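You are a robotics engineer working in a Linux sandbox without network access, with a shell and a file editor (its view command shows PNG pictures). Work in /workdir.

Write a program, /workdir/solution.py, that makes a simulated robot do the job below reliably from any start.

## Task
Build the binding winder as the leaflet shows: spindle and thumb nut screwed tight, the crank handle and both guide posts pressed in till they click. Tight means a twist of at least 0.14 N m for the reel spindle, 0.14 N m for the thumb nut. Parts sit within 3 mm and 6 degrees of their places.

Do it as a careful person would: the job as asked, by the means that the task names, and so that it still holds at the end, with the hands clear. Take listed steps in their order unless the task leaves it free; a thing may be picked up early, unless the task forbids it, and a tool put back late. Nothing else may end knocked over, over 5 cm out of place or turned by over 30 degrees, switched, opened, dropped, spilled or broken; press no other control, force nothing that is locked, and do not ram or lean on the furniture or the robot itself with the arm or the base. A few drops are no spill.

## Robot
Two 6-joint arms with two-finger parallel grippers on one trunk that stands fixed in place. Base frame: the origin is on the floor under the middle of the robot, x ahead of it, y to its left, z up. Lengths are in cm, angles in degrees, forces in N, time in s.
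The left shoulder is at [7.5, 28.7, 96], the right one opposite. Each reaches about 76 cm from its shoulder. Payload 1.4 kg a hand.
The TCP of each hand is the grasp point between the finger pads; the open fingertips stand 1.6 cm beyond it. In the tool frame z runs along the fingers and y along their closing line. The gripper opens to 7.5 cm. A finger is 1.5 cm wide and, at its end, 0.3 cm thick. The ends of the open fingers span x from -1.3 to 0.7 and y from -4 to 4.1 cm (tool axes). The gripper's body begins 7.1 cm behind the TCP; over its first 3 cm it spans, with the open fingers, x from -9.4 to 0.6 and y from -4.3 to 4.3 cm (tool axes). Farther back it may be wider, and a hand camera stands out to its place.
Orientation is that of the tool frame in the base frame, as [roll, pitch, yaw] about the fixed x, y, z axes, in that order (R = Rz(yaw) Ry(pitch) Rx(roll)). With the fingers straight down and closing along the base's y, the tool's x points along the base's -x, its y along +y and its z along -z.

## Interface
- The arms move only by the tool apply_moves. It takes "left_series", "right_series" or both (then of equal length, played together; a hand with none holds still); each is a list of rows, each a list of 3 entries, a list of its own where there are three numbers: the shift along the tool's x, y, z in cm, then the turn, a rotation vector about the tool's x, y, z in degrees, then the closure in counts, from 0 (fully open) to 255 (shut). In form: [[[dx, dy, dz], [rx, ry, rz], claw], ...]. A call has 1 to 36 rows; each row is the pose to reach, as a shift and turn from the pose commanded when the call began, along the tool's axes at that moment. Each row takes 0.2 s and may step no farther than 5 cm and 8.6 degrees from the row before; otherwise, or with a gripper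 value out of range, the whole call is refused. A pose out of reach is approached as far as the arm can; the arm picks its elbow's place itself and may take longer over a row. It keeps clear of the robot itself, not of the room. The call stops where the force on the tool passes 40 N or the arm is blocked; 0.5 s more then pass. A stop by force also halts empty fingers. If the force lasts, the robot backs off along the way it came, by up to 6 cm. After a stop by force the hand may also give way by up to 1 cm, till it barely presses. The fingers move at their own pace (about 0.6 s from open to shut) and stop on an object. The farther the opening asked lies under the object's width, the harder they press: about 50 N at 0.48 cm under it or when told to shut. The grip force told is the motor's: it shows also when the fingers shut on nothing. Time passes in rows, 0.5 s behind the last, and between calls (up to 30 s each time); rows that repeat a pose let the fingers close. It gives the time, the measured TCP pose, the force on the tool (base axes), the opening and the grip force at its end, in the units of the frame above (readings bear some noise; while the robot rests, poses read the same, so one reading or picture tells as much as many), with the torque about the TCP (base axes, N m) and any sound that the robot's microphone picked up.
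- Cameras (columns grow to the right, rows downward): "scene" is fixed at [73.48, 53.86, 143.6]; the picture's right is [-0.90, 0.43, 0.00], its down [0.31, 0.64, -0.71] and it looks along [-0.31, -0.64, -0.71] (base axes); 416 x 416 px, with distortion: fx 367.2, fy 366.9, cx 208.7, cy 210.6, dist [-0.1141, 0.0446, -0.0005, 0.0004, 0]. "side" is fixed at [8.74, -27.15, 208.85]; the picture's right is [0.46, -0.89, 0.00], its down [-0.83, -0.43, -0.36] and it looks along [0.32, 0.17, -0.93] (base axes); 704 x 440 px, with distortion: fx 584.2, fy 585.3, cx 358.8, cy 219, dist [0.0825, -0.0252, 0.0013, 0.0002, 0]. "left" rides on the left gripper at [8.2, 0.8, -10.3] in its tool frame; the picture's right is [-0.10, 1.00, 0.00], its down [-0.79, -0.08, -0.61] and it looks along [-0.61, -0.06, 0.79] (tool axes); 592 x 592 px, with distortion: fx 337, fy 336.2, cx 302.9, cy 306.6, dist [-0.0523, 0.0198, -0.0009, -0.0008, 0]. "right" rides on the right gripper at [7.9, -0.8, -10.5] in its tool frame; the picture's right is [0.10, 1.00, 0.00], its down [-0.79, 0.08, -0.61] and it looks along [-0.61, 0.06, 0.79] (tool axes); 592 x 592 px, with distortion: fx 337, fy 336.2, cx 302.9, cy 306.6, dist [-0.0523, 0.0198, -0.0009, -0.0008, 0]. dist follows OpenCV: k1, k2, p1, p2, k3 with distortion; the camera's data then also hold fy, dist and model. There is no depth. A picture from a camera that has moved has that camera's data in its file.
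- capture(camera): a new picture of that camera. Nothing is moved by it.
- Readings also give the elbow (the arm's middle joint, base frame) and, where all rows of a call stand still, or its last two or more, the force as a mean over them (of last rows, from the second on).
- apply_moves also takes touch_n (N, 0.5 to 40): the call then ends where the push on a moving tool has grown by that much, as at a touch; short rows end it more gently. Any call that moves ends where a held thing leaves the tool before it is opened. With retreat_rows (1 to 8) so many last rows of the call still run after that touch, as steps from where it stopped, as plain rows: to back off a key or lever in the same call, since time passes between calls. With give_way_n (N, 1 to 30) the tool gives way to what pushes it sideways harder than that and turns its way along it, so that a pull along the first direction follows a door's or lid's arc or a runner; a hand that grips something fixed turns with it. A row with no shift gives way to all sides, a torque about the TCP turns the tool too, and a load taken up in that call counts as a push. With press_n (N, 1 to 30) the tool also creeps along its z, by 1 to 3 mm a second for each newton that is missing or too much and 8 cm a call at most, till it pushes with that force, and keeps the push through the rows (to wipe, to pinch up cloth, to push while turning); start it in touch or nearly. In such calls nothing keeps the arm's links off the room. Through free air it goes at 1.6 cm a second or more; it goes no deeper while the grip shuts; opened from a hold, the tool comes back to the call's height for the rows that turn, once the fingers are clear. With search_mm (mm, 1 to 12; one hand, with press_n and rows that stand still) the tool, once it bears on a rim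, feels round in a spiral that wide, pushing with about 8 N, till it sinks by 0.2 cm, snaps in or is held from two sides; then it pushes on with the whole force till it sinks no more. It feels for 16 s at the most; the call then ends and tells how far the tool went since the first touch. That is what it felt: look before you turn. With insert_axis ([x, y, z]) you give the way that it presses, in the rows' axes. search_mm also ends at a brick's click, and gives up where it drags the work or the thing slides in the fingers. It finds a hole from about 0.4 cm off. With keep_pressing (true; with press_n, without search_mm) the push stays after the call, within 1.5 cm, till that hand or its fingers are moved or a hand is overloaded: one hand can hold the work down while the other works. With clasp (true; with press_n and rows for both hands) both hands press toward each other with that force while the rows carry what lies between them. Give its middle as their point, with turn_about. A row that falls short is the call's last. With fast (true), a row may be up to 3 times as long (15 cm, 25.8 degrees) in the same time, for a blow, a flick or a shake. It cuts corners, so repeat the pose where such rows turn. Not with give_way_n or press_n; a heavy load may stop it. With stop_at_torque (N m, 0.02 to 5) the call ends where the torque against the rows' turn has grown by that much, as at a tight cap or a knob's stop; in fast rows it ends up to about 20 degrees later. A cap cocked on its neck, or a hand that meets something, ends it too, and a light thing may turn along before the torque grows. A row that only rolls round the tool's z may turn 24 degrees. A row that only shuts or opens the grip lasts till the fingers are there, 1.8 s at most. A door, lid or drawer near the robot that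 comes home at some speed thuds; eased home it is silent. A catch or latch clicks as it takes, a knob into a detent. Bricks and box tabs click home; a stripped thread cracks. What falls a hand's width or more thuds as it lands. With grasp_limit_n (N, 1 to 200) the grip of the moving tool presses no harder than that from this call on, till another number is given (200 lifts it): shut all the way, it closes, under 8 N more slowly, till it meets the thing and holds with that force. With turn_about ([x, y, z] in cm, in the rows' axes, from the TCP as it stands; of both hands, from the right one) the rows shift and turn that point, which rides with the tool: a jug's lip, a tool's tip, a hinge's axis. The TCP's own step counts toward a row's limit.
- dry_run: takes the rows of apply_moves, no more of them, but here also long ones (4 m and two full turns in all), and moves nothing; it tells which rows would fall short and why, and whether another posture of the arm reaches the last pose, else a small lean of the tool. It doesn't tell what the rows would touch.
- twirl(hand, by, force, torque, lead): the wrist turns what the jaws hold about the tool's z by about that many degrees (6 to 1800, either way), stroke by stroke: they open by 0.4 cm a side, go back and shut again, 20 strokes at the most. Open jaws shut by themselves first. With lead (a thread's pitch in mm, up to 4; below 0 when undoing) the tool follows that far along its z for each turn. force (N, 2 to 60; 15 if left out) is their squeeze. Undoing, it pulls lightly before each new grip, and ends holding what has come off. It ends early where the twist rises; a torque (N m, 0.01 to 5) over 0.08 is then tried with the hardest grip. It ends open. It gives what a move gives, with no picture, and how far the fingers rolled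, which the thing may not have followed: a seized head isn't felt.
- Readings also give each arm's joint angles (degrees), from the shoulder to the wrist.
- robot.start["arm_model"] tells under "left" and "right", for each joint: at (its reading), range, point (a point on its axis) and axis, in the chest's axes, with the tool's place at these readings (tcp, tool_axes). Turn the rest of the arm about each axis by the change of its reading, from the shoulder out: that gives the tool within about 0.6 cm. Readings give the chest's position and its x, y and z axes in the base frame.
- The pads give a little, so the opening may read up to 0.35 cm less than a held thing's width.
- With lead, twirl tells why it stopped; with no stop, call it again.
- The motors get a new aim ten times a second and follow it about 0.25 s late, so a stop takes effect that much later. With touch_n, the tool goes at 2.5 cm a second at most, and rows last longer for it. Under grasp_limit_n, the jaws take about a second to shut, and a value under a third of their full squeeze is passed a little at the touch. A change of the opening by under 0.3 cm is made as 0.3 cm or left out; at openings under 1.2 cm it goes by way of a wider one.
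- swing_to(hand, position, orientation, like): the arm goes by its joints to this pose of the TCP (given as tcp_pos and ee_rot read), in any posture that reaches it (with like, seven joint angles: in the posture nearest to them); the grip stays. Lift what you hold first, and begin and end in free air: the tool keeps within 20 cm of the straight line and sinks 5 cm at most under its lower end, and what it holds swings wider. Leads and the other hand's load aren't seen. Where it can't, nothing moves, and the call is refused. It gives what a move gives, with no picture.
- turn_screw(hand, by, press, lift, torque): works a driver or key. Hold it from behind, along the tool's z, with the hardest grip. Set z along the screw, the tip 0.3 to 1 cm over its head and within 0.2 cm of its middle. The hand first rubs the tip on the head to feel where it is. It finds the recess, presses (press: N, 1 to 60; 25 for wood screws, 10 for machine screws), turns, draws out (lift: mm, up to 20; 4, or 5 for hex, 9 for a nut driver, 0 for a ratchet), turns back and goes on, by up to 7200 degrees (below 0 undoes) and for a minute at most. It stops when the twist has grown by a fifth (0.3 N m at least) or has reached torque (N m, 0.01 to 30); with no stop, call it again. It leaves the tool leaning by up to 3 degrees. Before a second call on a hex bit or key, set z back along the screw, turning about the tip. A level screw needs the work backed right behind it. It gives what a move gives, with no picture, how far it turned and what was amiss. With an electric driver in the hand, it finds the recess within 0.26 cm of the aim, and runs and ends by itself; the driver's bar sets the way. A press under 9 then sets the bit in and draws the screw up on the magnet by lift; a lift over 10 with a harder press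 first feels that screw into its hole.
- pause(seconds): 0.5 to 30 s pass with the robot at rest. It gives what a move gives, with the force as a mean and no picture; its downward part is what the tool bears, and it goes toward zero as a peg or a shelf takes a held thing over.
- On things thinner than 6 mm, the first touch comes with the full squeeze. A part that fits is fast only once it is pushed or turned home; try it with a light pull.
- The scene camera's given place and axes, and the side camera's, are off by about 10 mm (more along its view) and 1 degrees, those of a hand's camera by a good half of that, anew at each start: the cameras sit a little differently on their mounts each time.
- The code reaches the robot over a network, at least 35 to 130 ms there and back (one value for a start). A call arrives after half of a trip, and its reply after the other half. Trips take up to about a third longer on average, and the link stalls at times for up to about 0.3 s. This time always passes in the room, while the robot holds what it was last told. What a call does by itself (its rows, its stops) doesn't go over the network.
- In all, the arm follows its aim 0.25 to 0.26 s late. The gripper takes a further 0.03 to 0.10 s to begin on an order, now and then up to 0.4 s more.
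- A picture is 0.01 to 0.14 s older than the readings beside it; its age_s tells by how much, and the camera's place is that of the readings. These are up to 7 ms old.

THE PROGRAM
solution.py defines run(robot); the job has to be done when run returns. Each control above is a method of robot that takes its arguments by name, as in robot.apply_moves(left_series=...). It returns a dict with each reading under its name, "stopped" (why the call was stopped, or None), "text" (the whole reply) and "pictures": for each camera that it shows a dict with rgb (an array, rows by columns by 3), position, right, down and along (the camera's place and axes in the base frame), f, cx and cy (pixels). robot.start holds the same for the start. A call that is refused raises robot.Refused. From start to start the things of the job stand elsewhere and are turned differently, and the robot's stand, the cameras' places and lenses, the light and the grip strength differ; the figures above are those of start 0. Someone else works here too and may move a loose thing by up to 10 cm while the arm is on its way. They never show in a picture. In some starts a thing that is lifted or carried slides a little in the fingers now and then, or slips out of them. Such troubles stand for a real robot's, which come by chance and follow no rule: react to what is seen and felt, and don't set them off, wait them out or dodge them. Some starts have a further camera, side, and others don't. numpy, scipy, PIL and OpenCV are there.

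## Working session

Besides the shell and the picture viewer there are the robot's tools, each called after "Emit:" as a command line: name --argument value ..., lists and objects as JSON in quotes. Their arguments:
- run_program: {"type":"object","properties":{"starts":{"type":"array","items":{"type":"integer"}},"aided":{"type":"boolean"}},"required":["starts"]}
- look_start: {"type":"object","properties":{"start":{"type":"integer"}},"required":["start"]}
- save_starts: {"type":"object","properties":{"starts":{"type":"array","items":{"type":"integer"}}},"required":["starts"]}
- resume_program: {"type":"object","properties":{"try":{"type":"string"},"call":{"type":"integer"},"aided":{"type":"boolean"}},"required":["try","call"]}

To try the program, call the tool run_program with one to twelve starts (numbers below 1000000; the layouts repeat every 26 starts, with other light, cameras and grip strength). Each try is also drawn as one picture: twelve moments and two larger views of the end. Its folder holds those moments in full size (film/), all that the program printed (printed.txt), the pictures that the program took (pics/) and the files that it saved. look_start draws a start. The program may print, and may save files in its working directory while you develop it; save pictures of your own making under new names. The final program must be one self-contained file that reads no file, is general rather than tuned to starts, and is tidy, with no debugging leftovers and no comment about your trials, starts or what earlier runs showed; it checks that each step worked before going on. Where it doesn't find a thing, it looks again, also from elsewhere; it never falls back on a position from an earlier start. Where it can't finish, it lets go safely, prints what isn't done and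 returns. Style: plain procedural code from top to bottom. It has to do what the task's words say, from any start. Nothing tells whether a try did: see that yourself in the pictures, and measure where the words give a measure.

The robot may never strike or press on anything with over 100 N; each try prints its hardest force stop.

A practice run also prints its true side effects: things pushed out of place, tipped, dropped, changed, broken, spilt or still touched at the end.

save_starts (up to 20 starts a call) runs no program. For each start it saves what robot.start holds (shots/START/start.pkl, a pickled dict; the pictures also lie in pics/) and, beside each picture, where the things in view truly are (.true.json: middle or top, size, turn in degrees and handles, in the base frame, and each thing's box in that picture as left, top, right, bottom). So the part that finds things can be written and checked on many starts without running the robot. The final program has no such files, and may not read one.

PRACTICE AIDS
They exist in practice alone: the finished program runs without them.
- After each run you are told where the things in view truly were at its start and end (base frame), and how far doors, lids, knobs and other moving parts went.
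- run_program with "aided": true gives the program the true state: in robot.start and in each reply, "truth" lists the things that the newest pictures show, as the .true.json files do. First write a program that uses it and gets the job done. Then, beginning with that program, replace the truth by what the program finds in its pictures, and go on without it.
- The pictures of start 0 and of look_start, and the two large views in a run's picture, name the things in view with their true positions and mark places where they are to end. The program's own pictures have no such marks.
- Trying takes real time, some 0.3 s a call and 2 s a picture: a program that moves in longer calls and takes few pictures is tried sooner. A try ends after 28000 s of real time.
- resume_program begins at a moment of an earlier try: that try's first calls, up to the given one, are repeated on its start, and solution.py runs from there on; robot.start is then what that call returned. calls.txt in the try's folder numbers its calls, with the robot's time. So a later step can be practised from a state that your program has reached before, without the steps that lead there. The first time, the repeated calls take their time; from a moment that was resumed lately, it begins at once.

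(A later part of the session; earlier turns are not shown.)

View /workdir/v/scene.png

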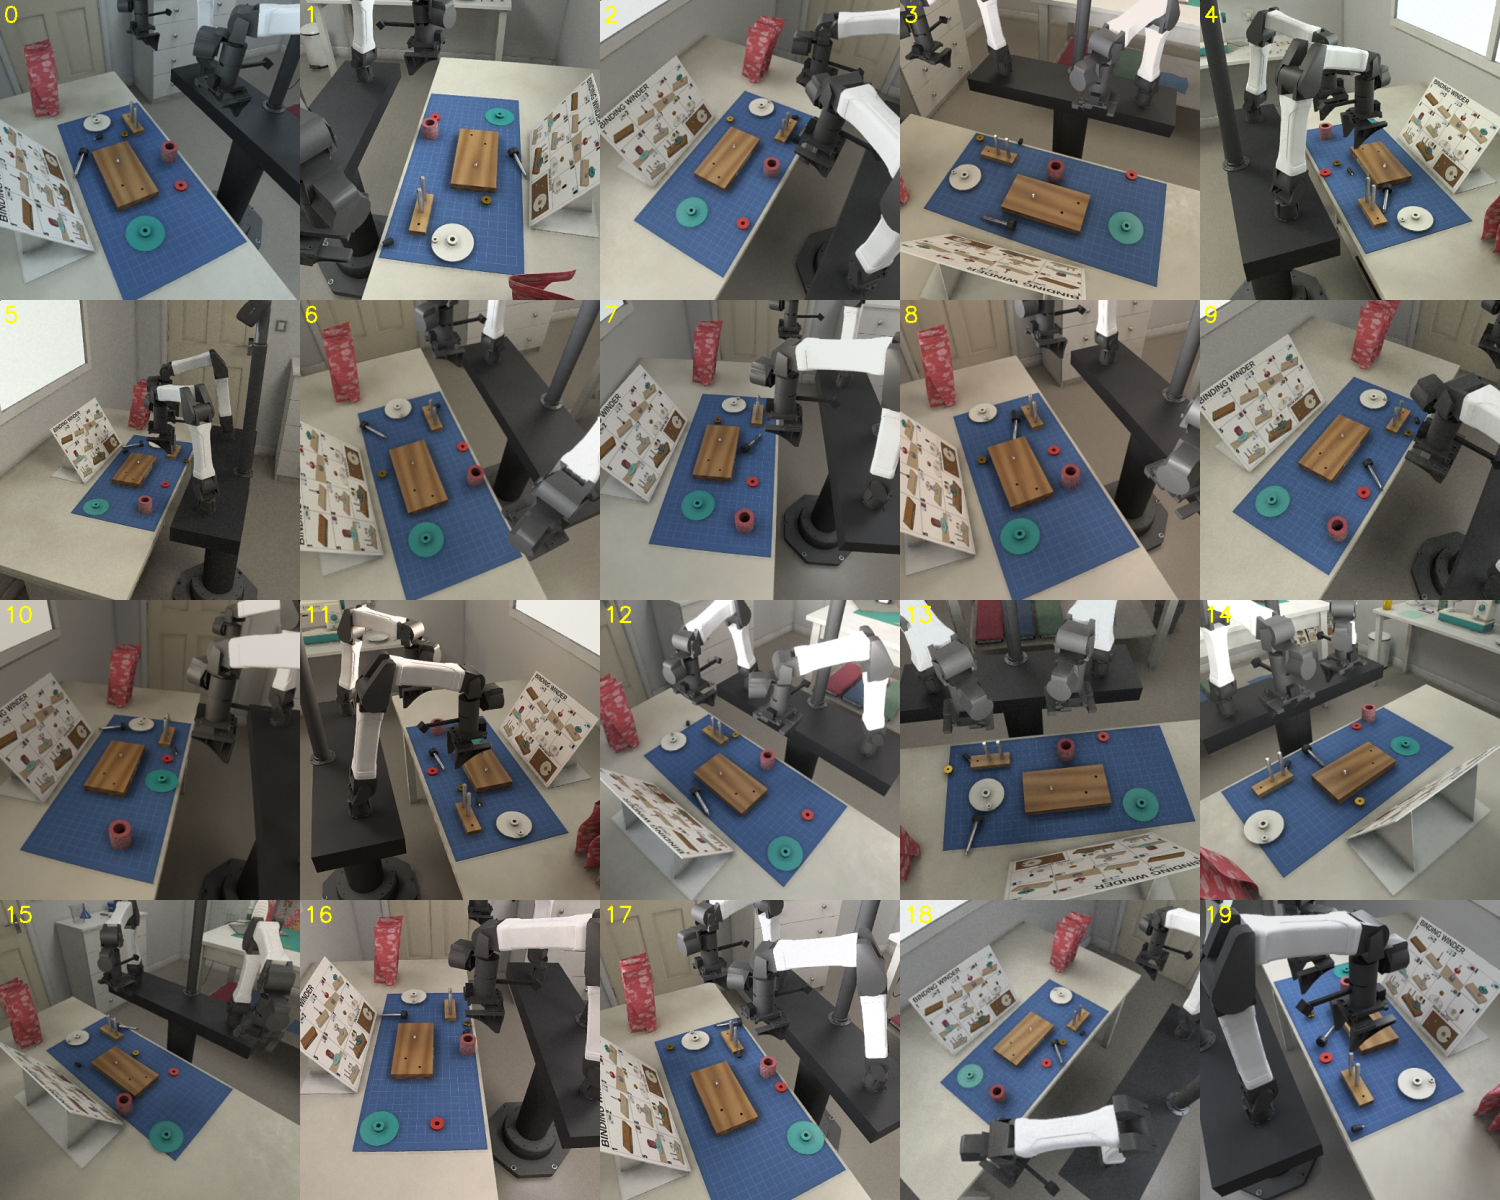

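```bash
cd /workdir; cat > lib0.py <<'E'
import numpy as np, cv2, pickle, time
from scipy.spatial.transform import Rotation as Rot
np.set_printoptions(precision=2, suppress=True, linewidth=160)
def rpy(a): return Rot.from_euler('xyz', a, degrees=True).as_matrix()
def rv(v): return Rot.from_rotvec(np.asarray(v,float), degrees=True).as_matrix()
DOWN = np.diag([-1.,1.,-1.])
class S: pass
def init(robot):
    S.robot=robot; S.last=robot.start; S.cmd={}; S.claw={}; S.log=[]
    for h in ('left','right'):
        S.cmd[h]=read(h); S.claw[h]=0
def read(h):
    return np.array(S.last[h+'_tcp_pos'],float), rpy(S.last[h+'_ee_rot'])
def note(r):
    S.last={**S.last,**r}
    return r
def goto(h,p,R,claw=None,step=3.0,ang=7.0,hold=0,**kw):
    p=np.array(p,float)
    if claw is not None: S.claw[h]=claw
    p0,R0=S.cmd[h]
    w=Rot.from_matrix(R0.T@R).as_rotvec(degrees=True); d=R0.T@(p-p0)
    n=int(max(1,np.ceil(np.linalg.norm(d)/step),np.ceil(np.linalg.norm(w)/ang)))
    if n+hold>36:
        goto(h,(p0+p)/2,R0@rv(w/2),claw,step,ang,0,**kw); return goto(h,p,R,claw,step,ang,hold,**kw)
    rows=[[list(map(float,d*k/n)),list(map(float,w*k/n)),int(S.claw[h])] for k in list(range(1,n+1))+[n]*hold]
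    r=note(S.robot.apply_moves(**{h+'_series':rows},**kw))
    S.cmd[h]=(p,R)
    if r['stopped']: print('STOP',r['stopped'])
    return r
def snap(c,name=''):
    r=note(S.robot.capture(camera=c))
    S.log.append(dict(name=name,cam=c,pic=r['pictures'][c],rd={k:v for k,v in S.last.items() if k not in('pictures','text')},cmd=dict(S.cmd)))
    return r['pictures'][c]
def dump(n='log.pkl'): pickle.dump(S.log,open(n,'wb'))
def T(name):
    return [t for t in S.truth if name in t['name']]
E
cat > body.py <<'E'
def run(robot):
    init(robot)
    print(robot.start.keys())
    print([m for m in dir(robot) if not m.startswith('_')])
    print(robot.start.get('truth'))
    r=goto('left',[28,32,100],DOWN)
    print(r.keys(), r['pictures'].keys()); print(r['text'])
    for p,pitch in (([48,2,104],35),([55,7,106],35),([55,-10,106],35),([55,-10,96],35),([55,7,96],35)):
        r=goto('right',p,rv([0,-pitch,0])@DOWN,hold=2)
        print(p,read('right')[0],r['right_ee_rot'],r['right_force'],r['right_joint angles'])
        snap('right')
    r=robot.capture(camera='scene'); print(r.keys(), r['text'])
    r=robot.dry_run(right_series=[[[0,0,-50],[0,0,0],0]]); print(r)
    dump()
E
cat lib0.py body.py > solution.py
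```

```text
(no output)
```

Emit:
run_program --starts '[4]' --aided true

```text
start 4: the program ran to its end; ended at 12 s after 13 calls; force stops 0; side effects: none; picture: runs/004_start4/film.png
truly, at the start (base frame, cm): spacer ring middle [26.0, -0.4, 74.7], turned -116.0 degrees; teal reel flange middle [56.9, 28.6, 75.1], turned 18.0 degrees; pink binding roll middle [34.6, 25.5, 77.2], turned 101.0 degrees; cream reel flange middle [44.5, -34.2, 75.5], turned 178.0 degrees; reel spindle middle [39.8, -22.8, 75.5], turned -42.0 degrees; thumb nut middle [31.9, 3.3, 75.0], turned -172.0 degrees; crank handle middle [34.8, -3.6, 75.1], turned -147.0 degrees; guide post middle [33.2, -22.3, 80.3], turned -90.0 degrees; guide post middle [33.2, -26.5, 80.3], turned -90.0 degrees; post block middle [33.2, -26.5, 75.2], turned -90.0 degrees; blue class mat middle [43.2, -3.0, 74.1], turned -90.0 degrees; winder base middle [46.7, -3.0, 76.3], turned -90.0 degrees
truly, at the end (base frame, cm): spacer ring middle [26.0, -0.4, 74.7], turned -116.0 degrees; teal reel flange middle [56.9, 28.6, 75.1], turned 18.0 degrees; pink binding roll middle [34.6, 25.5, 77.2], turned 101.0 degrees; cream reel flange middle [44.5, -34.2, 75.5], turned 178.0 degrees; reel spindle middle [39.8, -22.8, 75.5], turned -42.0 degrees; thumb nut middle [31.9, 3.3, 75.0], turned -172.0 degrees; crank handle middle [34.8, -3.6, 75.1], turned -147.0 degrees; guide post middle [33.2, -22.3, 80.3], turned -90.0 degrees; guide post middle [33.2, -26.5, 80.3], turned -90.0 degrees; winder base middle [46.7, -3.0, 76.3], turned -90.0 degrees; blue class mat middle [43.2, -3.0, 74.1], turned -90.0 degrees; leaflet middle [73.7, -6.5, 87.3], turned -90.0 degrees; post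 block middle [33.2, -26.5, 75.2], turned -90.0 degrees
, 0.0, 75.6, 57.0, 101.7, 18.6]
[55, -10, 96] [ 46.48 -16.24  93.15] [-179.5, 31.9, 179.9] [3.2, 1.9, 1.5] [21.5, 16.9, 0.0, 98.8, 34.4, 101.7, 18.6]
[55, 7, 96] [46.25  0.84 93.75] [178.9, 32.8, -179.8] [-5.1, -5.9, -2.4] [41.1, 36.9, 0.0, 67.7, 48.7, 109.8, 35.8]
dict_keys(['stopped', 'text', 'taken', 'truth', 'pictures']) taken
{'stopped': None, 'text': 'right hand would fall short: row 1 (row 1: joint 4 at its end (1 is at the shoulder); short by 30.7 cm and 0.0 degrees; no clear posture reaches the last pose from here)', 'right hand would fall short': 'row 1 (row 1: joint 4 at its end (1 is at the shoulder); short by 30.7 cm and 0.0 degrees; no clear posture reaches the last pose from here)', 'truth': [{'name': 'spacer ring', 'centre': [26.0, -0.4, 74.7], 'size': [4.0, 4.0, 0.9], 'yaw': -116.0, 'tilt': 0, 'foot_top_z': [74.3, 75.2]}, {'name': 'teal reel flange', 'centre': [56.9, 28.6, 75.1], 'size': [11.2, 11.2, 1.6], 'yaw': 18.0, 'tilt': 0, 'foot_top_z': [74.3, 75.9]}, {'name': 'pink binding roll', 'centre': [34.6, 25.5, 77.2], 'size': [5.6, 5.6, 5.8], 'yaw': 101.0, 'tilt': 0, 'foot_top_z': [74.3, 80.1]}, {'name': 'cream reel flange', 'centre': [44.5, -34.2, 75.5], 'size': [11.2, 11.2, 2.4], 'yaw': 178.0, 'tilt': 0, 'foot_top_z': [74.3, 76.7]}, {'name': 'reel spindle', 'centre': [39.8, -22.8, 75.5], 'size': [3.6, 3.6, 12.0], 'yaw': -42.0, 'tilt': 98, 'foot_top_z': [72.2, 78.8]}, {'name': 'thumb nut', 'centre': [31.9, 3.3, 75.0], 'size': [3.0, 3.0, 1.5], 'yaw': -172.0, 'tilt': 0, 'foot_top_z': [74.3, 75.8]}, {'name': 'crank handle', 'centre': [34.8, -3.6, 75.1], 'size': [1.9, 1.9, 3.7], 'yaw': -147.0, 'tilt': 84, 'foot_top_z': [73.8, 76.5]}, {'name': 'guide post', 'centre': [33.2, -22.3, 80.3], 'size': [1.4, 1.4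, 10.9], 'yaw': -90.0, 'tilt': 0, 'foot_top_z': [74.9, 85.8]}, {'name': 'guide post', 'centre': [33.2, -26.5, 80.3], 'size': [1.4, 1.4, 10.9], 'yaw': -90.0, 'tilt': 0, 'foot_top_z': [74.9, 85.8]}, {'name': 'winder base', 'centre': [46.7, -3.0, 76.3], 'size': [26.0, 13.6, 4.1], 'yaw': -90.0, 'tilt': 0, 'foot_top_z': [74.3, 78.4]}, {'name': 'blue class mat', 'centre': [43.2, -3.0, 74.1], 'size': [76.0, 37.0, 0.3], 'yaw': -90.0, 'tilt': 0, 'foot_top_z': [74.0, 74.3]}, {'name': 'leaflet', 'centre': [73.7, -6.5, 87.3], 'size': [42.0, 19.3, 26.5], 'yaw': -90.0, 'tilt': 0, 'foot_top_z': [74.0, 100.5]}, {'name': 'post block', 'centre': [33.2, -26.5, 75.2], 'size': [13.0, 4.5, 1.8], 'yaw': -90.0, 'tilt': 0, 'foot_top_z': [74.3, 76.1]}], 'pictures': {}}
```

```bash
cd /workdir/runs/004_start4; ls . pics; cut -c1-600 printed.txt | head -40; cat calls.txt | cut -c1-200
```

```text
.:
calls.txt
film
film.png
log.pkl
pics
printed.txt
solution.py

pics:
000_left.json
000_left.png
000_right.json
000_right.png
000_scene.json
000_scene.png
000_side.json
000_side.png
003_right.json
003_right.png
006_right.json
006_right.png
008_right.json
008_right.png
010_right.json
010_right.png
013_right.json
013_right.png
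014_scene.json
014_scene.png
dict_keys(['stopped', 'text', 'clock', 'left_tcp_pos', 'left_ee_rot', 'left_force', 'left_ft_torque', 'left_finger_gap', 'left_grasp_force', 'left_joint angles', 'left_elbow', 'right_tcp_pos', 'right_ee_rot', 'right_force', 'right_ft_torque', 'right_finger_gap', 'right_grasp_force', 'right_joint angles', 'right_elbow', 'chest position', 'chest axes', 'truth', 'pictures', 'arm_model'])
['Refused', 'start']
[{'name': 'spacer ring', 'centre': [26.0, -0.4, 74.7], 'size': [4.0, 4.0, 0.9], 'yaw': -116.0, 'tilt': 0, 'foot_top_z': [74.3, 75.2]}, {'name': 'teal reel flange', 'centre': [56.9, 28.6, 75.1], 'size': [11.2, 11.2, 1.6], 'yaw': 18.0, 'tilt': 0, 'foot_top_z': [74.3, 75.9]}, {'name': 'pink binding roll', 'centre': [34.6, 25.5, 77.2], 'size': [5.6, 5.6, 5.8], 'yaw': 101.0, 'tilt': 0, 'foot_top_z': [74.3, 80.1]}, {'name': 'cream reel flange', 'centre': [44.5, -34.2, 75.5], 'size': [11.2, 11.2, 2.4], 'yaw': 178.0, 'tilt': 0, 'foot_top_z': [74.3, 76.7]}, {'name': 'reel spindle', 'centre': [39.8, -22
dict_keys(['stopped', 'text', 'clock', 'left_tcp_pos', 'left_ee_rot', 'left_force', 'left_ft_torque', 'left_finger_gap', 'left_grasp_force', 'left_joint angles', 'left_elbow', 'right_tcp_pos', 'right_ee_rot', 'right_force', 'right_ft_torque', 'right_finger_gap', 'right_grasp_force', 'right_joint angles', 'right_elbow', "left joints allow a turn about the tool's z of", 'chest position', 'chest axes', 'truth', 'pictures']) dict_keys([])
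clock: 2.4
left_tcp_pos: [27.93, 31.71, 99.49]
left_ee_rot: [179.9, -0.5, -178.1]
left_force: [-0.7, 0.6, -2.1]
left_ft_torque: [-0.03, -0.09, 0.06]
left_finger_gap: 7.49
left_grasp_force: 0.0
left_joint angles: [-4.0, -1.4, 0.0, 102.6, 79.2, 90.1, -2.1]
left_elbow: [7.41, 30.11, 122.41]
right_tcp_pos: [29.9, -15.03, 96.8]
right_ee_rot: [-179.7, 0.5, -179.5]
right_force: [0.3, 0.0, 0.8]
right_ft_torque: [0.0, -0.02, -0.01]
right_finger_gap: 7.49
right_grasp_force: 0.1
right_joint angles: [28.2, 10.2, 0.0, 96.1, 73.4, 90.5, 27.7]
right_elbow: [11.91, -26.8, 121.99]
left joints allow a turn about the tool's z of: [120.0, -130.0]
chest position: [-0.01, 0.01, 96.03]
chest axes: [[1.0, 0.0, 0.0], [0.0, 1.0, 0.0], [0.0, 0.0, 1.0]]
[48, 2, 104] [ 46.78   0.89 103.57] [178.5, 32.6, 179.8] [-3.8, -3.3, -2.2] [40.6, 49.6, 0.0, 21.9, 81.7, 109.4, 35.7]
[55, 7, 106] [ 46.73   0.73 104.07] [178.5, 33.0, 179.7] [-2.9, -2.4, -0.9] [40.6, 50.5, 0.0, 18.9, 83.5, 109.7, 35.7]
[55, -10, 106] [ 46.86 -16.2  102.74] [-179.4, 31.5, 179.8] [3.7, 2.3, 2.8] [21.3, 17.8, 0.0, 75.6, 57.0, 101.7, 18.6]
[55, -10, 96] [ 46.48 -16.24  93.15] [-179.5, 31.9, 179.9] [3.2, 1.9, 1.5] [21.5, 16.9, 0.0, 98.8, 34.4, 101.7, 18.6]
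[55, 7, 96] [46.25  0.84 93.75] [178.9, 32.8, -179.8] [-5.1, -5.9, -2.4] [41.1, 36.9, 0.0, 67.7, 48.7, 109.8, 35.8]
dict_keys(['stopped', 'text', 'taken', 'truth', 'pictures']) taken
{'stopped': None, 'text': 'right hand would fall short: row 1 (row 1: joint 4 at its end (1 is at the shoulder); short by 30.7 cm and 0.0 degrees; no clear posture reaches the last pose from here)', 'right hand would fall short': 'row 1 (row 1: joint 4 at its end (1 is at the shoulder); short by 30.7 cm and 0.0 degrees; no clear posture reaches the last pose from here)', 'truth': [{'name': 'spacer ring', 'centre': [26.0, -0.4, 74.7], 'size': [4.0, 4.0, 0.9], 'yaw': -116.0, 'tilt': 0, 'foot_top_z': [74.3, 75.2]}, {'name': 'teal reel flange', 'centre': [56.9, 28.6, 75.1], 'size': [11.2, 11.2, 1.
1 2.4 s apply_moves
2 4.8 s apply_moves
3 4.8 s capture
4 5.6 s apply_moves
5 5.7 s capture
6 7.9 s apply_moves
7 8.0 s capture
8 9.8 s apply_moves
9 9.8 s capture
10 12.0 s apply_moves
11 12.1 s capture
12 12.1 s capture
13 12.2 s dry_run
```

View /workdir/runs/004_start4/film.png

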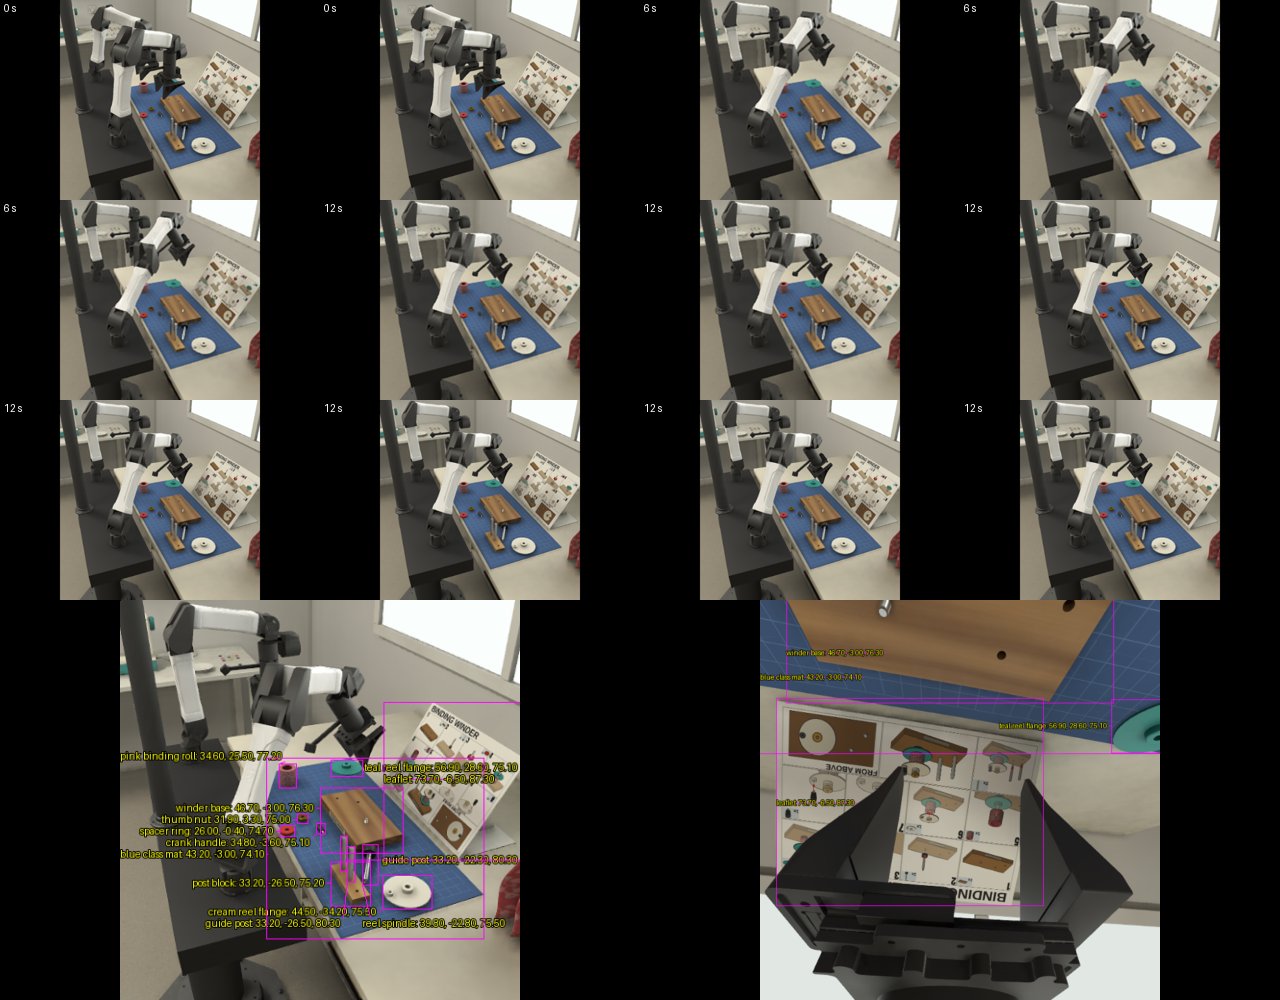

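```bash
cd /workdir; python3 -c "
import cv2,numpy as np
ims=[cv2.rotate(cv2.imread(f'runs/004_start4/pics/{n}_right.png'),cv2.ROTATE_180) for n in ('003','008','010','013')]
cv2.imwrite('v/a.png',np.vstack([np.hstack(ims[:2]),np.hstack(ims[2:])]))
"
```

```text
(no output)
```

View /workdir/v/a.png

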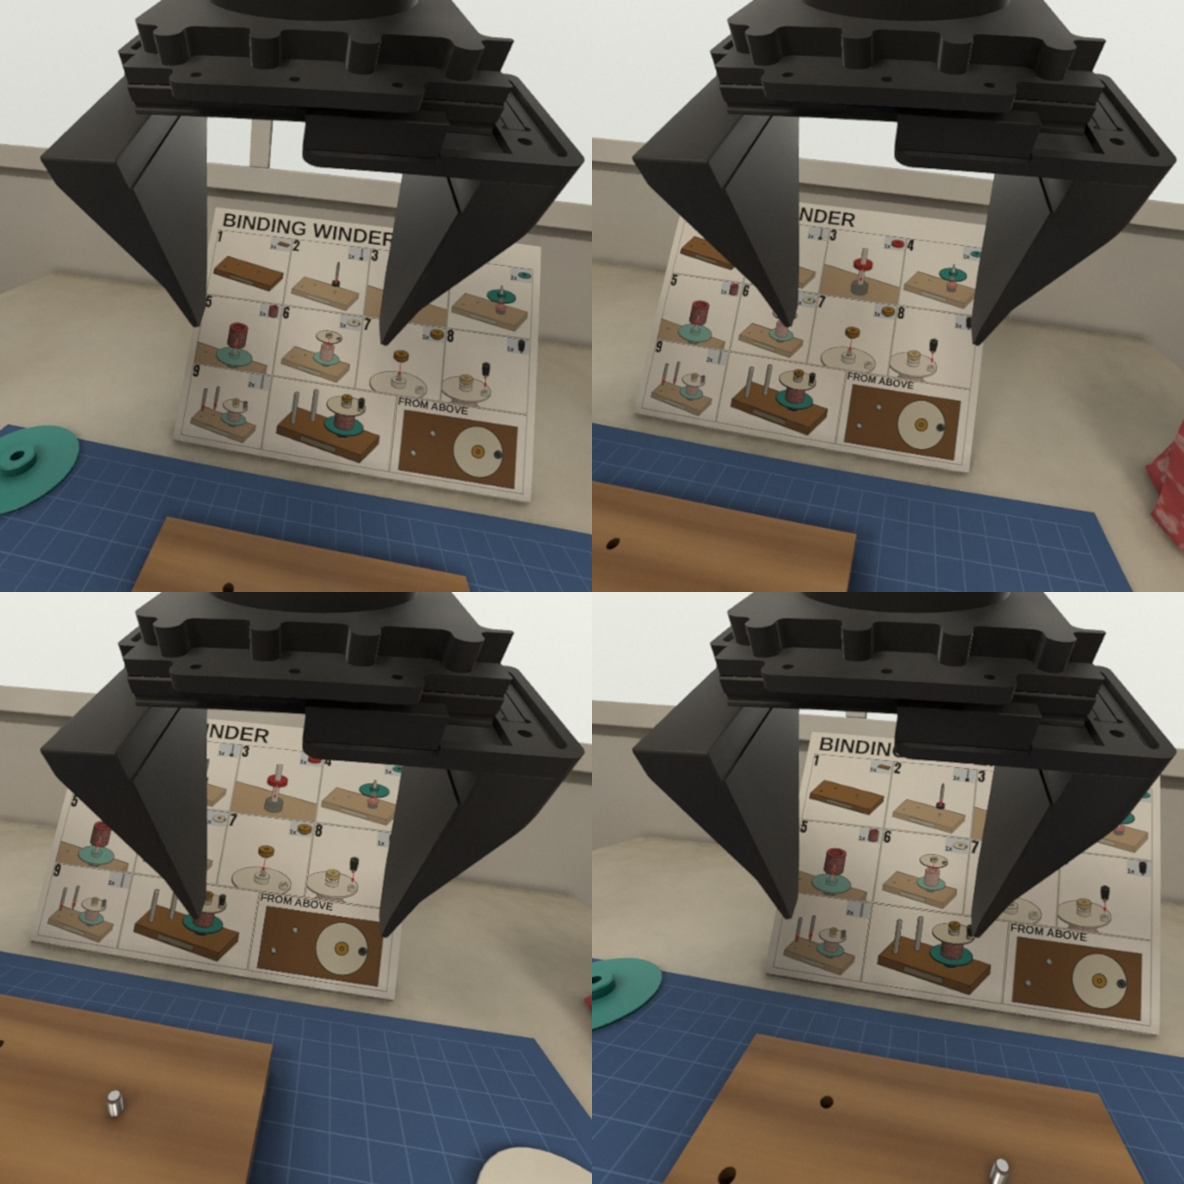

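```bash
cd /workdir; cat > kin.py <<'E'
import numpy as np, pickle
from scipy.spatial.transform import Rotation as Rot
np.set_printoptions(precision=3, suppress=True, linewidth=160)
def rot(ax,a):
    x,y,z=ax; K=np.array([[0,-z,y],[z,0,-x],[-y,x,0]]); return np.eye(3)+np.sin(a)*K+(1-np.cos(a))*K@K
def fk(m,q,full=False):
    R=np.eye(3); t=np.zeros(3); P=[];A=[]
    for j in (0,1,3,4,5,6):
        a=np.array(m['axis'][j]); a=a/np.linalg.norm(a); p=np.array(m['point'][j])
        P.append(R@p+t); A.append(R@a)
        Rj=rot(a,np.radians(q[j]-m['at'][j]))
        t=R@(p-Rj@p)+t; R=R@Rj
    p=R@np.array(m['tcp'])+t; Rt=R@np.array(m['tool_axes']).T
    return (p,Rt,np.array(P),np.array(A)) if full else (p,Rt)
E
python3 -c "
from kin import *
for i in (0,4,7):
  s=pickle.load(open(f'shots/{i}/start.pkl','rb'))
  for h in ('left','right'):
    m=s['arm_model'][h]
    p,R,P,A=fk(m,[0,0,0,90,0,90,0],True)
    print(i,h,p,R.ravel()); 
    if i==0: print(np.hstack([P,A]))
L=pickle.load(open('runs/004_start4/log.pkl','rb'))
m=pickle.load(open('shots/4/start.pkl','rb'))['arm_model']['right']
for l in L:
    p,R=fk(m,l['rd']['right_joint angles']); print(p+[0,0,96]-l['rd']['right_tcp_pos'], Rot.from_matrix(R).as_euler('xyz',degrees=True),l['rd']['right_ee_rot'])
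"
```

```text
0 left [56.535 30.    27.998] [ 0.  0.  1.  0.  1. -0. -1.  0.  0.]
[[ 6.    30.    -4.09   0.     0.    -1.   ]
 [ 8.003 29.994  0.     0.     1.     0.   ]
 [ 8.005 29.997 26.404  0.     1.    -0.   ]
 [32.501 30.    32.4    0.     1.    -0.   ]
 [39.904 30.002 36.346 -0.     0.     1.   ]
 [43.432 29.994 32.4   -1.     0.    -0.   ]]
0 right [ 56.536 -29.998  27.999] [ 0. -0.  1.  0.  1.  0. -1.  0.  0.]
[[  6.    -30.     -4.09    0.      0.      1.   ]
 [  8.002 -29.995   0.     -0.      1.      0.   ]
 [  8.001 -30.     26.403  -0.      1.     -0.   ]
 [ 32.5   -29.996  32.4    -0.      1.      0.   ]
 [ 39.9   -29.998  36.353  -0.      0.     -1.   ]
 [ 43.431 -29.999  32.399   1.      0.      0.   ]]
4 left [56.53  30.002 27.997] [ 0. -0.  1.  0.  1.  0. -1.  0. -0.]
4 right [ 56.534 -30.007  28.001] [-0. -0.  1.  0.  1. -0. -1.  0. -0.]
7 left [56.54  29.995 27.997] [-0.  0.  1.  0.  1. -0. -1. -0. -0.]
7 right [ 56.539 -29.999  28.006] [ 0. -0.  1. -0.  1. -0. -1. -0. -0.]
[-0.003 -0.035  0.025] [178.484  32.625 179.791] [178.5, 32.6, 179.8]
[ 0.006 -0.025  0.034] [178.491  33.027 179.659] [178.5, 33.0, 179.7]
[ 0.024 -0.013  0.03 ] [-179.354   31.624  179.78 ] [-179.4, 31.5, 179.8]
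[-0.027  0.019  0.031] [-179.483   31.903  179.912] [-179.5, 31.9, 179.9]
[0.021 0.018 0.018] [ 178.819   32.781 -179.792] [178.9, 32.8, -179.8]
```

```bash
cd /workdir; cat >> lib0.py <<'E'
def ik(h,p,R):
    w=np.asarray(p,float)-16.635*R[:,2]-4.4*R[:,0]-[6,30 if h=='left' else -30,96]
    a=np.arctan2(w[1],w[0]); c,s=np.cos(a),np.sin(a)
    M=np.array([[c,s,0],[-s,c,0],[0,0,1]])@R
    z=M[:,2]; yaw=np.arcsin(np.clip(z[1],-1,1)); pit=np.arctan2(-z[2],z[0])
    if pit<-np.pi/2: pit+=2*np.pi
    r=np.hypot(w[0],w[1])-2-7.4*np.cos(pit); hh=w[2]+7.4*np.sin(pit); D=np.hypot(r,hh)
    ce=(D*D-26.4**2-25.224**2)/(2*26.4*25.224)
    e=np.arccos(np.clip(ce,-1,1))
    q2=np.arctan2(r,hh)-np.arctan2(25.224*np.sin(e),26.4+25.224*np.cos(e)); q4=e+np.radians(13.76)
    q5=pit+np.pi/2-q2-q4
    x0=np.array([-np.sin(pit),0,-np.cos(pit)]); y0=np.cross(z,x0)
    roll=np.arctan2(M[:,0]@y0,M[:,0]@x0)
    q=np.degrees([a,q2,q4,q5,yaw,roll])
    margin=min((51.62-D)*4,175-q[2],88-abs(q[3]),88-abs(q[4]),118-abs(q[5]),118-q[1],88+q[1])
    return q,margin
def tool(az,pitch): return rv([0,0,az])@rv([0,-pitch,0])@DOWN
def radial(h,p): return np.degrees(np.arctan2(p[1]-(30 if h=='left' else -30),p[0]-6))
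CAMP=np.array([8.1,0,-10.4])
def view(h,target,dist,pitch,az=None,off=15):
    if az is None: az=radial(h,target)
    R=tool(az,pitch); d=R@np.array([-np.sin(np.radians(off)),0,np.cos(np.radians(off))])
    return np.array(target)-d*dist-R@CAMP,R
def go(h,p,R,**kw):
    q,m=ik(h,p,R)
    if m<1: print('unreachable',h,p,q); return None
    return goto(h,p,R,**kw)
E
python3 -c "
from lib0 import *
L=pickle.load(open('runs/004_start4/log.pkl','rb'))
for l in L:
    print(ik('right',l['rd']['right_tcp_pos'],rpy(l['rd']['right_ee_rot'])),l['rd']['right_joint angles'])
# reach tables
for z in (76,80,85,90,95):
  o=[]
  for pit in (0,10,20,30,40,45,50,60,70):
    best=max([r for r in np.arange(20,80,.5) if ik('right',[6+r,-30,z],tool(0,pit))[1]>4],default=0); o.append(best)
  print(z,o)
print('cam on top')
for z in (76,90):
 for pit in (-10,-20,-30,-45,-60):
  o=[]
  for az in range(40,150,10):
    o.append(max([r for r in np.arange(20,80,.5) if ik('right',[6+r,-30,z],tool(az,pit))[1]>4],default=0))
  print(z,pit,np.array(o))
for y in (8,-6,-20):
  for x,z in ((67,79),(72,87),(76,94)):
    p,R=view('right' if y<0 else 'left',[x,y,z],19,50,az=10 if y<0 else -10,off=10); print(p,ik('right' if y<0 else 'left',p,R))
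"
```

```text
(array([ 40.62,  49.97,  21.23,  82.04, -19.41,  35.72]), np.float64(0.42182019139204385)) [40.6, 49.6, 0.0, 21.9, 81.7, 109.4, 35.7]
(array([ 40.61,  50.53,  18.91,  83.48, -19.68,  35.69]), np.float64(0.19216653273664974)) [40.6, 50.5, 0.0, 18.9, 83.5, 109.7, 35.7]
(array([ 21.28,  17.85,  75.55,  57.1 , -11.6 ,  18.59]), np.float64(29.27190358298776)) [21.3, 17.8, 0.0, 75.6, 57.0, 101.7, 18.6]
(array([ 21.44,  16.95,  98.8 ,  34.34, -11.66,  18.56]), np.float64(53.6596609198891)) [21.5, 16.9, 0.0, 98.8, 34.4, 101.7, 18.6]
(array([ 41.12,  36.87,  67.78,  48.7 , -19.89,  35.84]), np.float64(22.49506168760462)) [41.1, 36.9, 0.0, 67.7, 48.7, 109.8, 35.8]
76 [np.float64(48.0), np.float64(52.0), np.float64(56.5), np.float64(60.5), np.float64(64.5), np.float64(66.5), np.float64(68.0), np.float64(71.0), np.float64(73.0)]
80 [np.float64(47.5), np.float64(51.5), np.float64(56.0), np.float64(60.0), np.float64(64.0), np.float64(66.0), np.float64(68.0), np.float64(71.0), np.float64(73.5)]
85 [np.float64(46.5), np.float64(50.5), np.float64(54.5), np.float64(59.0), np.float64(63.5), np.float64(65.5), np.float64(67.5), np.float64(71.0), np.float64(73.5)]
90 [np.float64(44.5), np.float64(48.5), np.float64(53.0), np.float64(57.5), np.float64(62.0), np.float64(64.0), np.float64(66.5), np.float64(70.0), np.float64(73.0)]
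95 [np.float64(40.0), np.float64(46.5), np.float64(51.0), np.float64(55.5), np.float64(60.0), np.float64(62.5), np.float64(64.5), np.float64(69.0), np.float64(72.0)]
cam on top
76 -10 [45.5 46.5 47.5 49.  50.  51.5 53.  54.5 56.  23.5  0. ]
76 -20 [42.5 43.5 45.  47.  49.  51.  53.  55.5 57.5 30.   0. ]
76 -30 [38.  40.  42.5 44.5 47.  50.  53.  56.  59.  34.5 23. ]
76 -45 [30.5 33.  36.  40.  44.5 48.  52.  56.  60.  37.  26. ]
76 -60 [22.5 25.  28.  32.  37.5 44.5 50.  55.5 54.  35.  26.5]
90 -10 [40.  41.5 43.  44.5 46.5 48.5 50.  51.5 53.  23.5  0. ]
90 -20 [34.5 36.5 39.  41.5 44.5 48.  50.5 53.  55.  30.   0. ]
90 -30 [28.  30.5 34.  38.  42.5 47.  51.  54.  57.  34.5 23. ]
90 -45 [ 0.  21.  25.  30.  37.  44.5 51.  55.  59.5 37.  26. ]
90 -60 [ 0.   0.   0.   0.  26.  37.5 49.5 56.  54.  35.  26.5]
[63.77  8.57 88.02] (array([-22.32,  48.9 ,  69.68,  12.08,   9.41,  -7.99]), np.float64(24.071353243788792))
[68.77  8.57 96.02] (array([-20.4 ,  68.89,  13.76,  47.82,   7.95,  -6.73]), np.float64(-3.2773553849538075))
[ 72.77   8.57 103.02] (array([-19.07,  63.84,  13.76,  52.76,   6.94,  -5.86]), np.float64(-28.272936275340385))
[63.77 -6.57 88.02] (array([ 24.33,  51.  ,  65.79,  14.11, -10.93,   9.33]), np.float64(20.894355567457268))
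[68.77 -6.57 96.02] (array([22.27, 69.16, 13.76, 47.73, -9.37,  7.96]), np.float64(-6.0797043971842015))
[ 72.77  -6.57 103.02] (array([20.85, 64.12, 13.76, 52.63, -8.29,  7.02]), np.float64(-30.800281251798822))
[ 63.77 -20.57  88.02] (array([ 9.12, 41.21, 83.5 ,  5.29,  0.67, -0.56]), np.float64(37.03372392966668))
[ 68.77 -20.57  96.02] (array([ 8.27, 52.  , 45.87, 32.14,  1.32, -1.11]), np.float64(8.03420599920807))
[ 72.77 -20.57 103.02] (array([ 7.7 , 62.6 , 13.76, 53.66,  1.76, -1.48]), np.float64(-18.143966693418264))
```

```bash
cd /workdir; cat > body.py <<'E'
def rep(h,p,R):
    a,B=read(h); print(h,np.array(p),'err',a-p,Rot.from_matrix(B@R.T).as_rotvec(degrees=True),'F',S.last[h+'_force'],S.last[h+'_ft_torque'])
def run(robot):
    init(robot)
    goto('left',[28,32,100],DOWN)
    for y in (4,-7,-18):
        for x,z,d,pit in ((67,79,21,48),(71,86,23,55),(75,93,26,62)):
            p,R=view('right',[x,y,z],d,pit,az=10,off=12)
            if go('right',p,R,hold=1): rep('right',p,R); snap('right','leaf')
    goto('right',[40,-25,100],tool(0,20))
    for name,t,d,pit,az in (('cream',[44.5,-34.2,75.5],20,0,0),('cream',[44.5,-34.2,75.5],17,25,-20),('spindle',[41,-22,75.5],24,-5,-30),('post',[33.2,-24,82],22,0,30),
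        ('stud',[46.7,-8,77],17,0,20),('stud',[46.7,-8,77],17,30,40),('crank',[34.8,-3.6,75],17,0,30),('crank',[34.8,-3.6,75],17,20,60)):
        p,R=view('right',t,d,pit,az=az,off=18)
        if go('right',[p[0],p[1],95],R):
          if go('right',p,R,hold=1): rep('right',p,R); snap('right',name); go('right',[p[0],p[1],95],R)
    goto('right',[30,-35,100],DOWN)
    for name,t,d,pit,az in (('roll',[34.6,25.5,79],19,0,0),('roll',[34.6,25.5,78],19,30,-10),('teal',[56.9,28.6,75],19,15,0),('teal',[56.9,28.6,75],17,35,0),
        ('nut',[31.9,3.3,75],17,0,-40),('spacer',[26,-.4,75],17,0,-50),('holes',[46.7,6,77],18,0,-30)):
        p,R=view('left',t,d,pit,az=az,off=18)
        if go('left',[p[0],p[1],95],R):
          if go('left',p,R,hold=1): rep('left',p,R); snap('left',name); go('left',[p[0],p[1],95],R)
    snap('side');snap('scene')
    dump()
E
cat lib0.py body.py > solution.py
```

```text
(no output)
```

Emit:
run_program --starts '[4]' --aided true

```text
start 4: the program ran to its end; ended at 78 s after 67 calls; force stops 0; side effects: none; picture: runs/005_start4/film.png
truly, at the start (base frame, cm): spacer ring middle [26.0, -0.4, 74.7], turned -116.0 degrees; teal reel flange middle [56.9, 28.6, 75.1], turned 18.0 degrees; pink binding roll middle [34.6, 25.5, 77.2], turned 101.0 degrees; cream reel flange middle [44.5, -34.2, 75.5], turned 178.0 degrees; reel spindle middle [39.8, -22.8, 75.5], turned -42.0 degrees; thumb nut middle [31.9, 3.3, 75.0], turned -172.0 degrees; crank handle middle [34.8, -3.6, 75.1], turned -147.0 degrees; guide post middle [33.2, -22.3, 80.3], turned -90.0 degrees; guide post middle [33.2, -26.5, 80.3], turned -90.0 degrees; post block middle [33.2, -26.5, 75.2], turned -90.0 degrees; blue class mat middle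 [43.2, -3.0, 74.1], turned -90.0 degrees; winder base middle [46.7, -3.0, 76.3], turned -90.0 degrees
truly, at the end (base frame, cm): spacer ring middle [26.0, -0.4, 74.7], turned -116.0 degrees; teal reel flange middle [56.9, 28.6, 75.1], turned 18.0 degrees; pink binding roll middle [34.6, 25.5, 77.2], turned 101.0 degrees; cream reel flange middle [44.5, -34.2, 75.5], turned 178.0 degrees; reel spindle middle [39.8, -22.8, 75.5], turned -42.0 degrees; thumb nut middle [31.9, 3.3, 75.0], turned -172.0 degrees; crank handle middle [34.8, -3.6, 75.1], turned -147.0 degrees; guide post middle [33.2, -22.3, 80.3], turned -90.0 degrees; guide post middle [33.2, -26.5, 80.3], turned -90.0 degrees; blue class mat middle [43.2, -3.0, 74.1], turned -90.0 degrees; winder base middle [46.7, -3.0, 76.3], turned -90.0 degrees; post block middle [33.2, -26.5, 75.2], turned -90.0 degrees
68  0.18] F [3.7, 2.8, 0.2] [0.03, 0.07, 0.06]
right [ 63.17   1.91 102.44] err [-0.03  0.11 -1.31] [-0.2   1.69  0.28] F [4.9, 3.5, 1.5] [-0.01, 0.05, 0.03]
right [62.04 -7.87 88.56] err [ 0.03 -0.17 -0.89] [-0.42  1.25 -0.82] F [4.9, 3.3, -0.3] [0.0, 0.06, -0.02]
right [63.12 -8.39 95.66] err [-0.37  0.08 -2.21] [-0.65  2.63  0.06] F [3.2, 1.4, -1.2] [0.0, 0.08, -0.01]
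right [ 63.17  -9.09 102.44] err [-0.16  0.35 -1.31] [0.03 1.83 0.31] F [2.8, 0.6, 0.1] [0.04, 0.03, 0.01]
right [ 62.04 -18.87  88.56] err [0.   0.01 1.3 ] [ 0.   -0.81 -0.95] F [0.3, 0.2, 1.9] [-0.03, 0.04, -0.05]
right [ 63.12 -19.39  95.66] err [-0.08  0.26 -1.75] [-0.27  1.58 -0.4 ] F [-1.1, 0.9, -2.2] [0.01, -0.04, -0.03]
right [ 63.17 -20.09 102.44] err [-0.05  0.33 -2.02] [-0.14  2.   -0.45] F [-0.5, 1.1, -3.4] [0.02, -0.02, -0.03]
right [ 46.42 -34.2   84.12] err [ 0.17 -0.08  0.81] [-0.4 -0.4 -0.3] F [0.8, -0.5, 1.9] [-0.05, 0.07, -0.06]
right [ 44.63 -34.25  81.93] err [0.19 0.05 0.63] [ 0.14 -0.16  0.38] F [-0.4, -0.7, 1.9] [0.01, 0.05, 0.07]
right [ 42.53 -22.88  87.82] err [ 0.11 -0.37  0.88] [-0.5  -0.87  0.1 ] F [0.3, -0.3, 2.4] [-0.09, 0.07, 0.02]
right [ 34.33 -23.35  92.52] err [-0.02  0.07  0.13] [ 0.55  0.66 -0.6 ] F [2.7, 1.4, 1.1] [0.04, 0.06, -0.08]
unreachable right [np.float64(49.37503341006902), np.float64(-7.026367463067261), 95] [ 27.26  65.88  13.76 100.36   0.     7.26]
right [46.38 -8.27 83.42] err [ 0.14 -0.31  0.97] [-0.4  -0.47 -0.25] F [1.5, 0.3, 1.9] [-0.06, 0.05, -0.02]
unreachable right [np.float64(37.265324126047055), np.float64(-2.1766444521870536), 95] [40.56 47.6  44.18 88.22  0.   10.56]
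right [35.15 -2.99 81.39] err [0.02 0.1  0.94] [ 0.39 -0.12 -0.37] F [0.4, -0.3, 0.9] [-0.06, 0.07, -0.03]
left [36.83 25.5  86.67] err [0.18 0.13 0.67] [-0.1 -0.5 -0.2] F [0.2, 0.2, 2.2] [0.02, 0.06, -0.03]
left [32.72 25.83 85.76] err [0.01 0.07 0.37] [-0.07  0.11  0.85] F [-0.1, 0.4, 2.9] [-0.01, 0.08, 0.07]
unreachable left [np.float64(57.06757559672216), np.float64(28.6), 95] [-1.57 63.63 13.76 87.61  0.41 -1.52]
left [55.92 28.6  81.36] err [-0.02 -0.39  0.85] [-0.16 -0.1  -1.01] F [0.6, -0.1, 1.2] [0.01, 0.08, -0.08]
left [34.08  1.47 80.77] err [ 0.2  -0.08  0.85] [-0.01 -0.78 -0.6 ] F [1.1, 0.2, 0.8] [0.05, 0.01, -0.02]
left [27.83 -2.58 80.77] err [ 0.17 -0.08  0.75] [-0.18 -0.41 -0.5 ] F [0.5, -1.0, 1.6] [0.06, -0.01, -0.05]
unreachable left [np.float64(48.897707558717244), np.float64(4.731152949374527), 95] [-30.46  66.18  13.76 100.06   0.    -0.46]
```

```bash
cd /workdir; cat > mont.py <<'E'
import cv2,numpy as np,pickle
def load(run,n='log.pkl'):
    import glob
    return pickle.load(open(glob.glob(f'/workdir/runs/{run}*')[0]+'/'+n,'rb'))
def mont(ims,cols,out='v/a.png',scale=1):
    ims=[cv2.resize(i,None,fx=scale,fy=scale,interpolation=cv2.INTER_CUBIC if scale>1 else cv2.INTER_AREA) if scale!=1 else i for i in ims]
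    H=max(i.shape[0] for i in ims);W=max(i.shape[1] for i in ims)
    rows=-(-len(ims)//cols); o=np.zeros((rows*H,cols*W,3),np.uint8)
    for k,i in enumerate(ims): o[k//cols*H:k//cols*H+i.shape[0],k%cols*W:k%cols*W+i.shape[1]]=i
    cv2.imwrite('/workdir/'+out,o[:,:,::-1])
def up(i): return np.ascontiguousarray(i[::-1,::-1])
E
python3 -c "
from mont import *
L=load('005')
print([l['name'] for l in L])
mont([up(L[i]['pic']['rgb'])[200:,] for i in (2,5,8,1,4,7,0,3,6)],3)
"
```

```text
['leaf', 'leaf', 'leaf', 'leaf', 'leaf', 'leaf', 'leaf', 'leaf', 'leaf', 'cream', 'cream', 'spindle', 'post', 'stud', 'crank', 'roll', 'roll', 'teal', 'nut', 'spacer', '', '']
```

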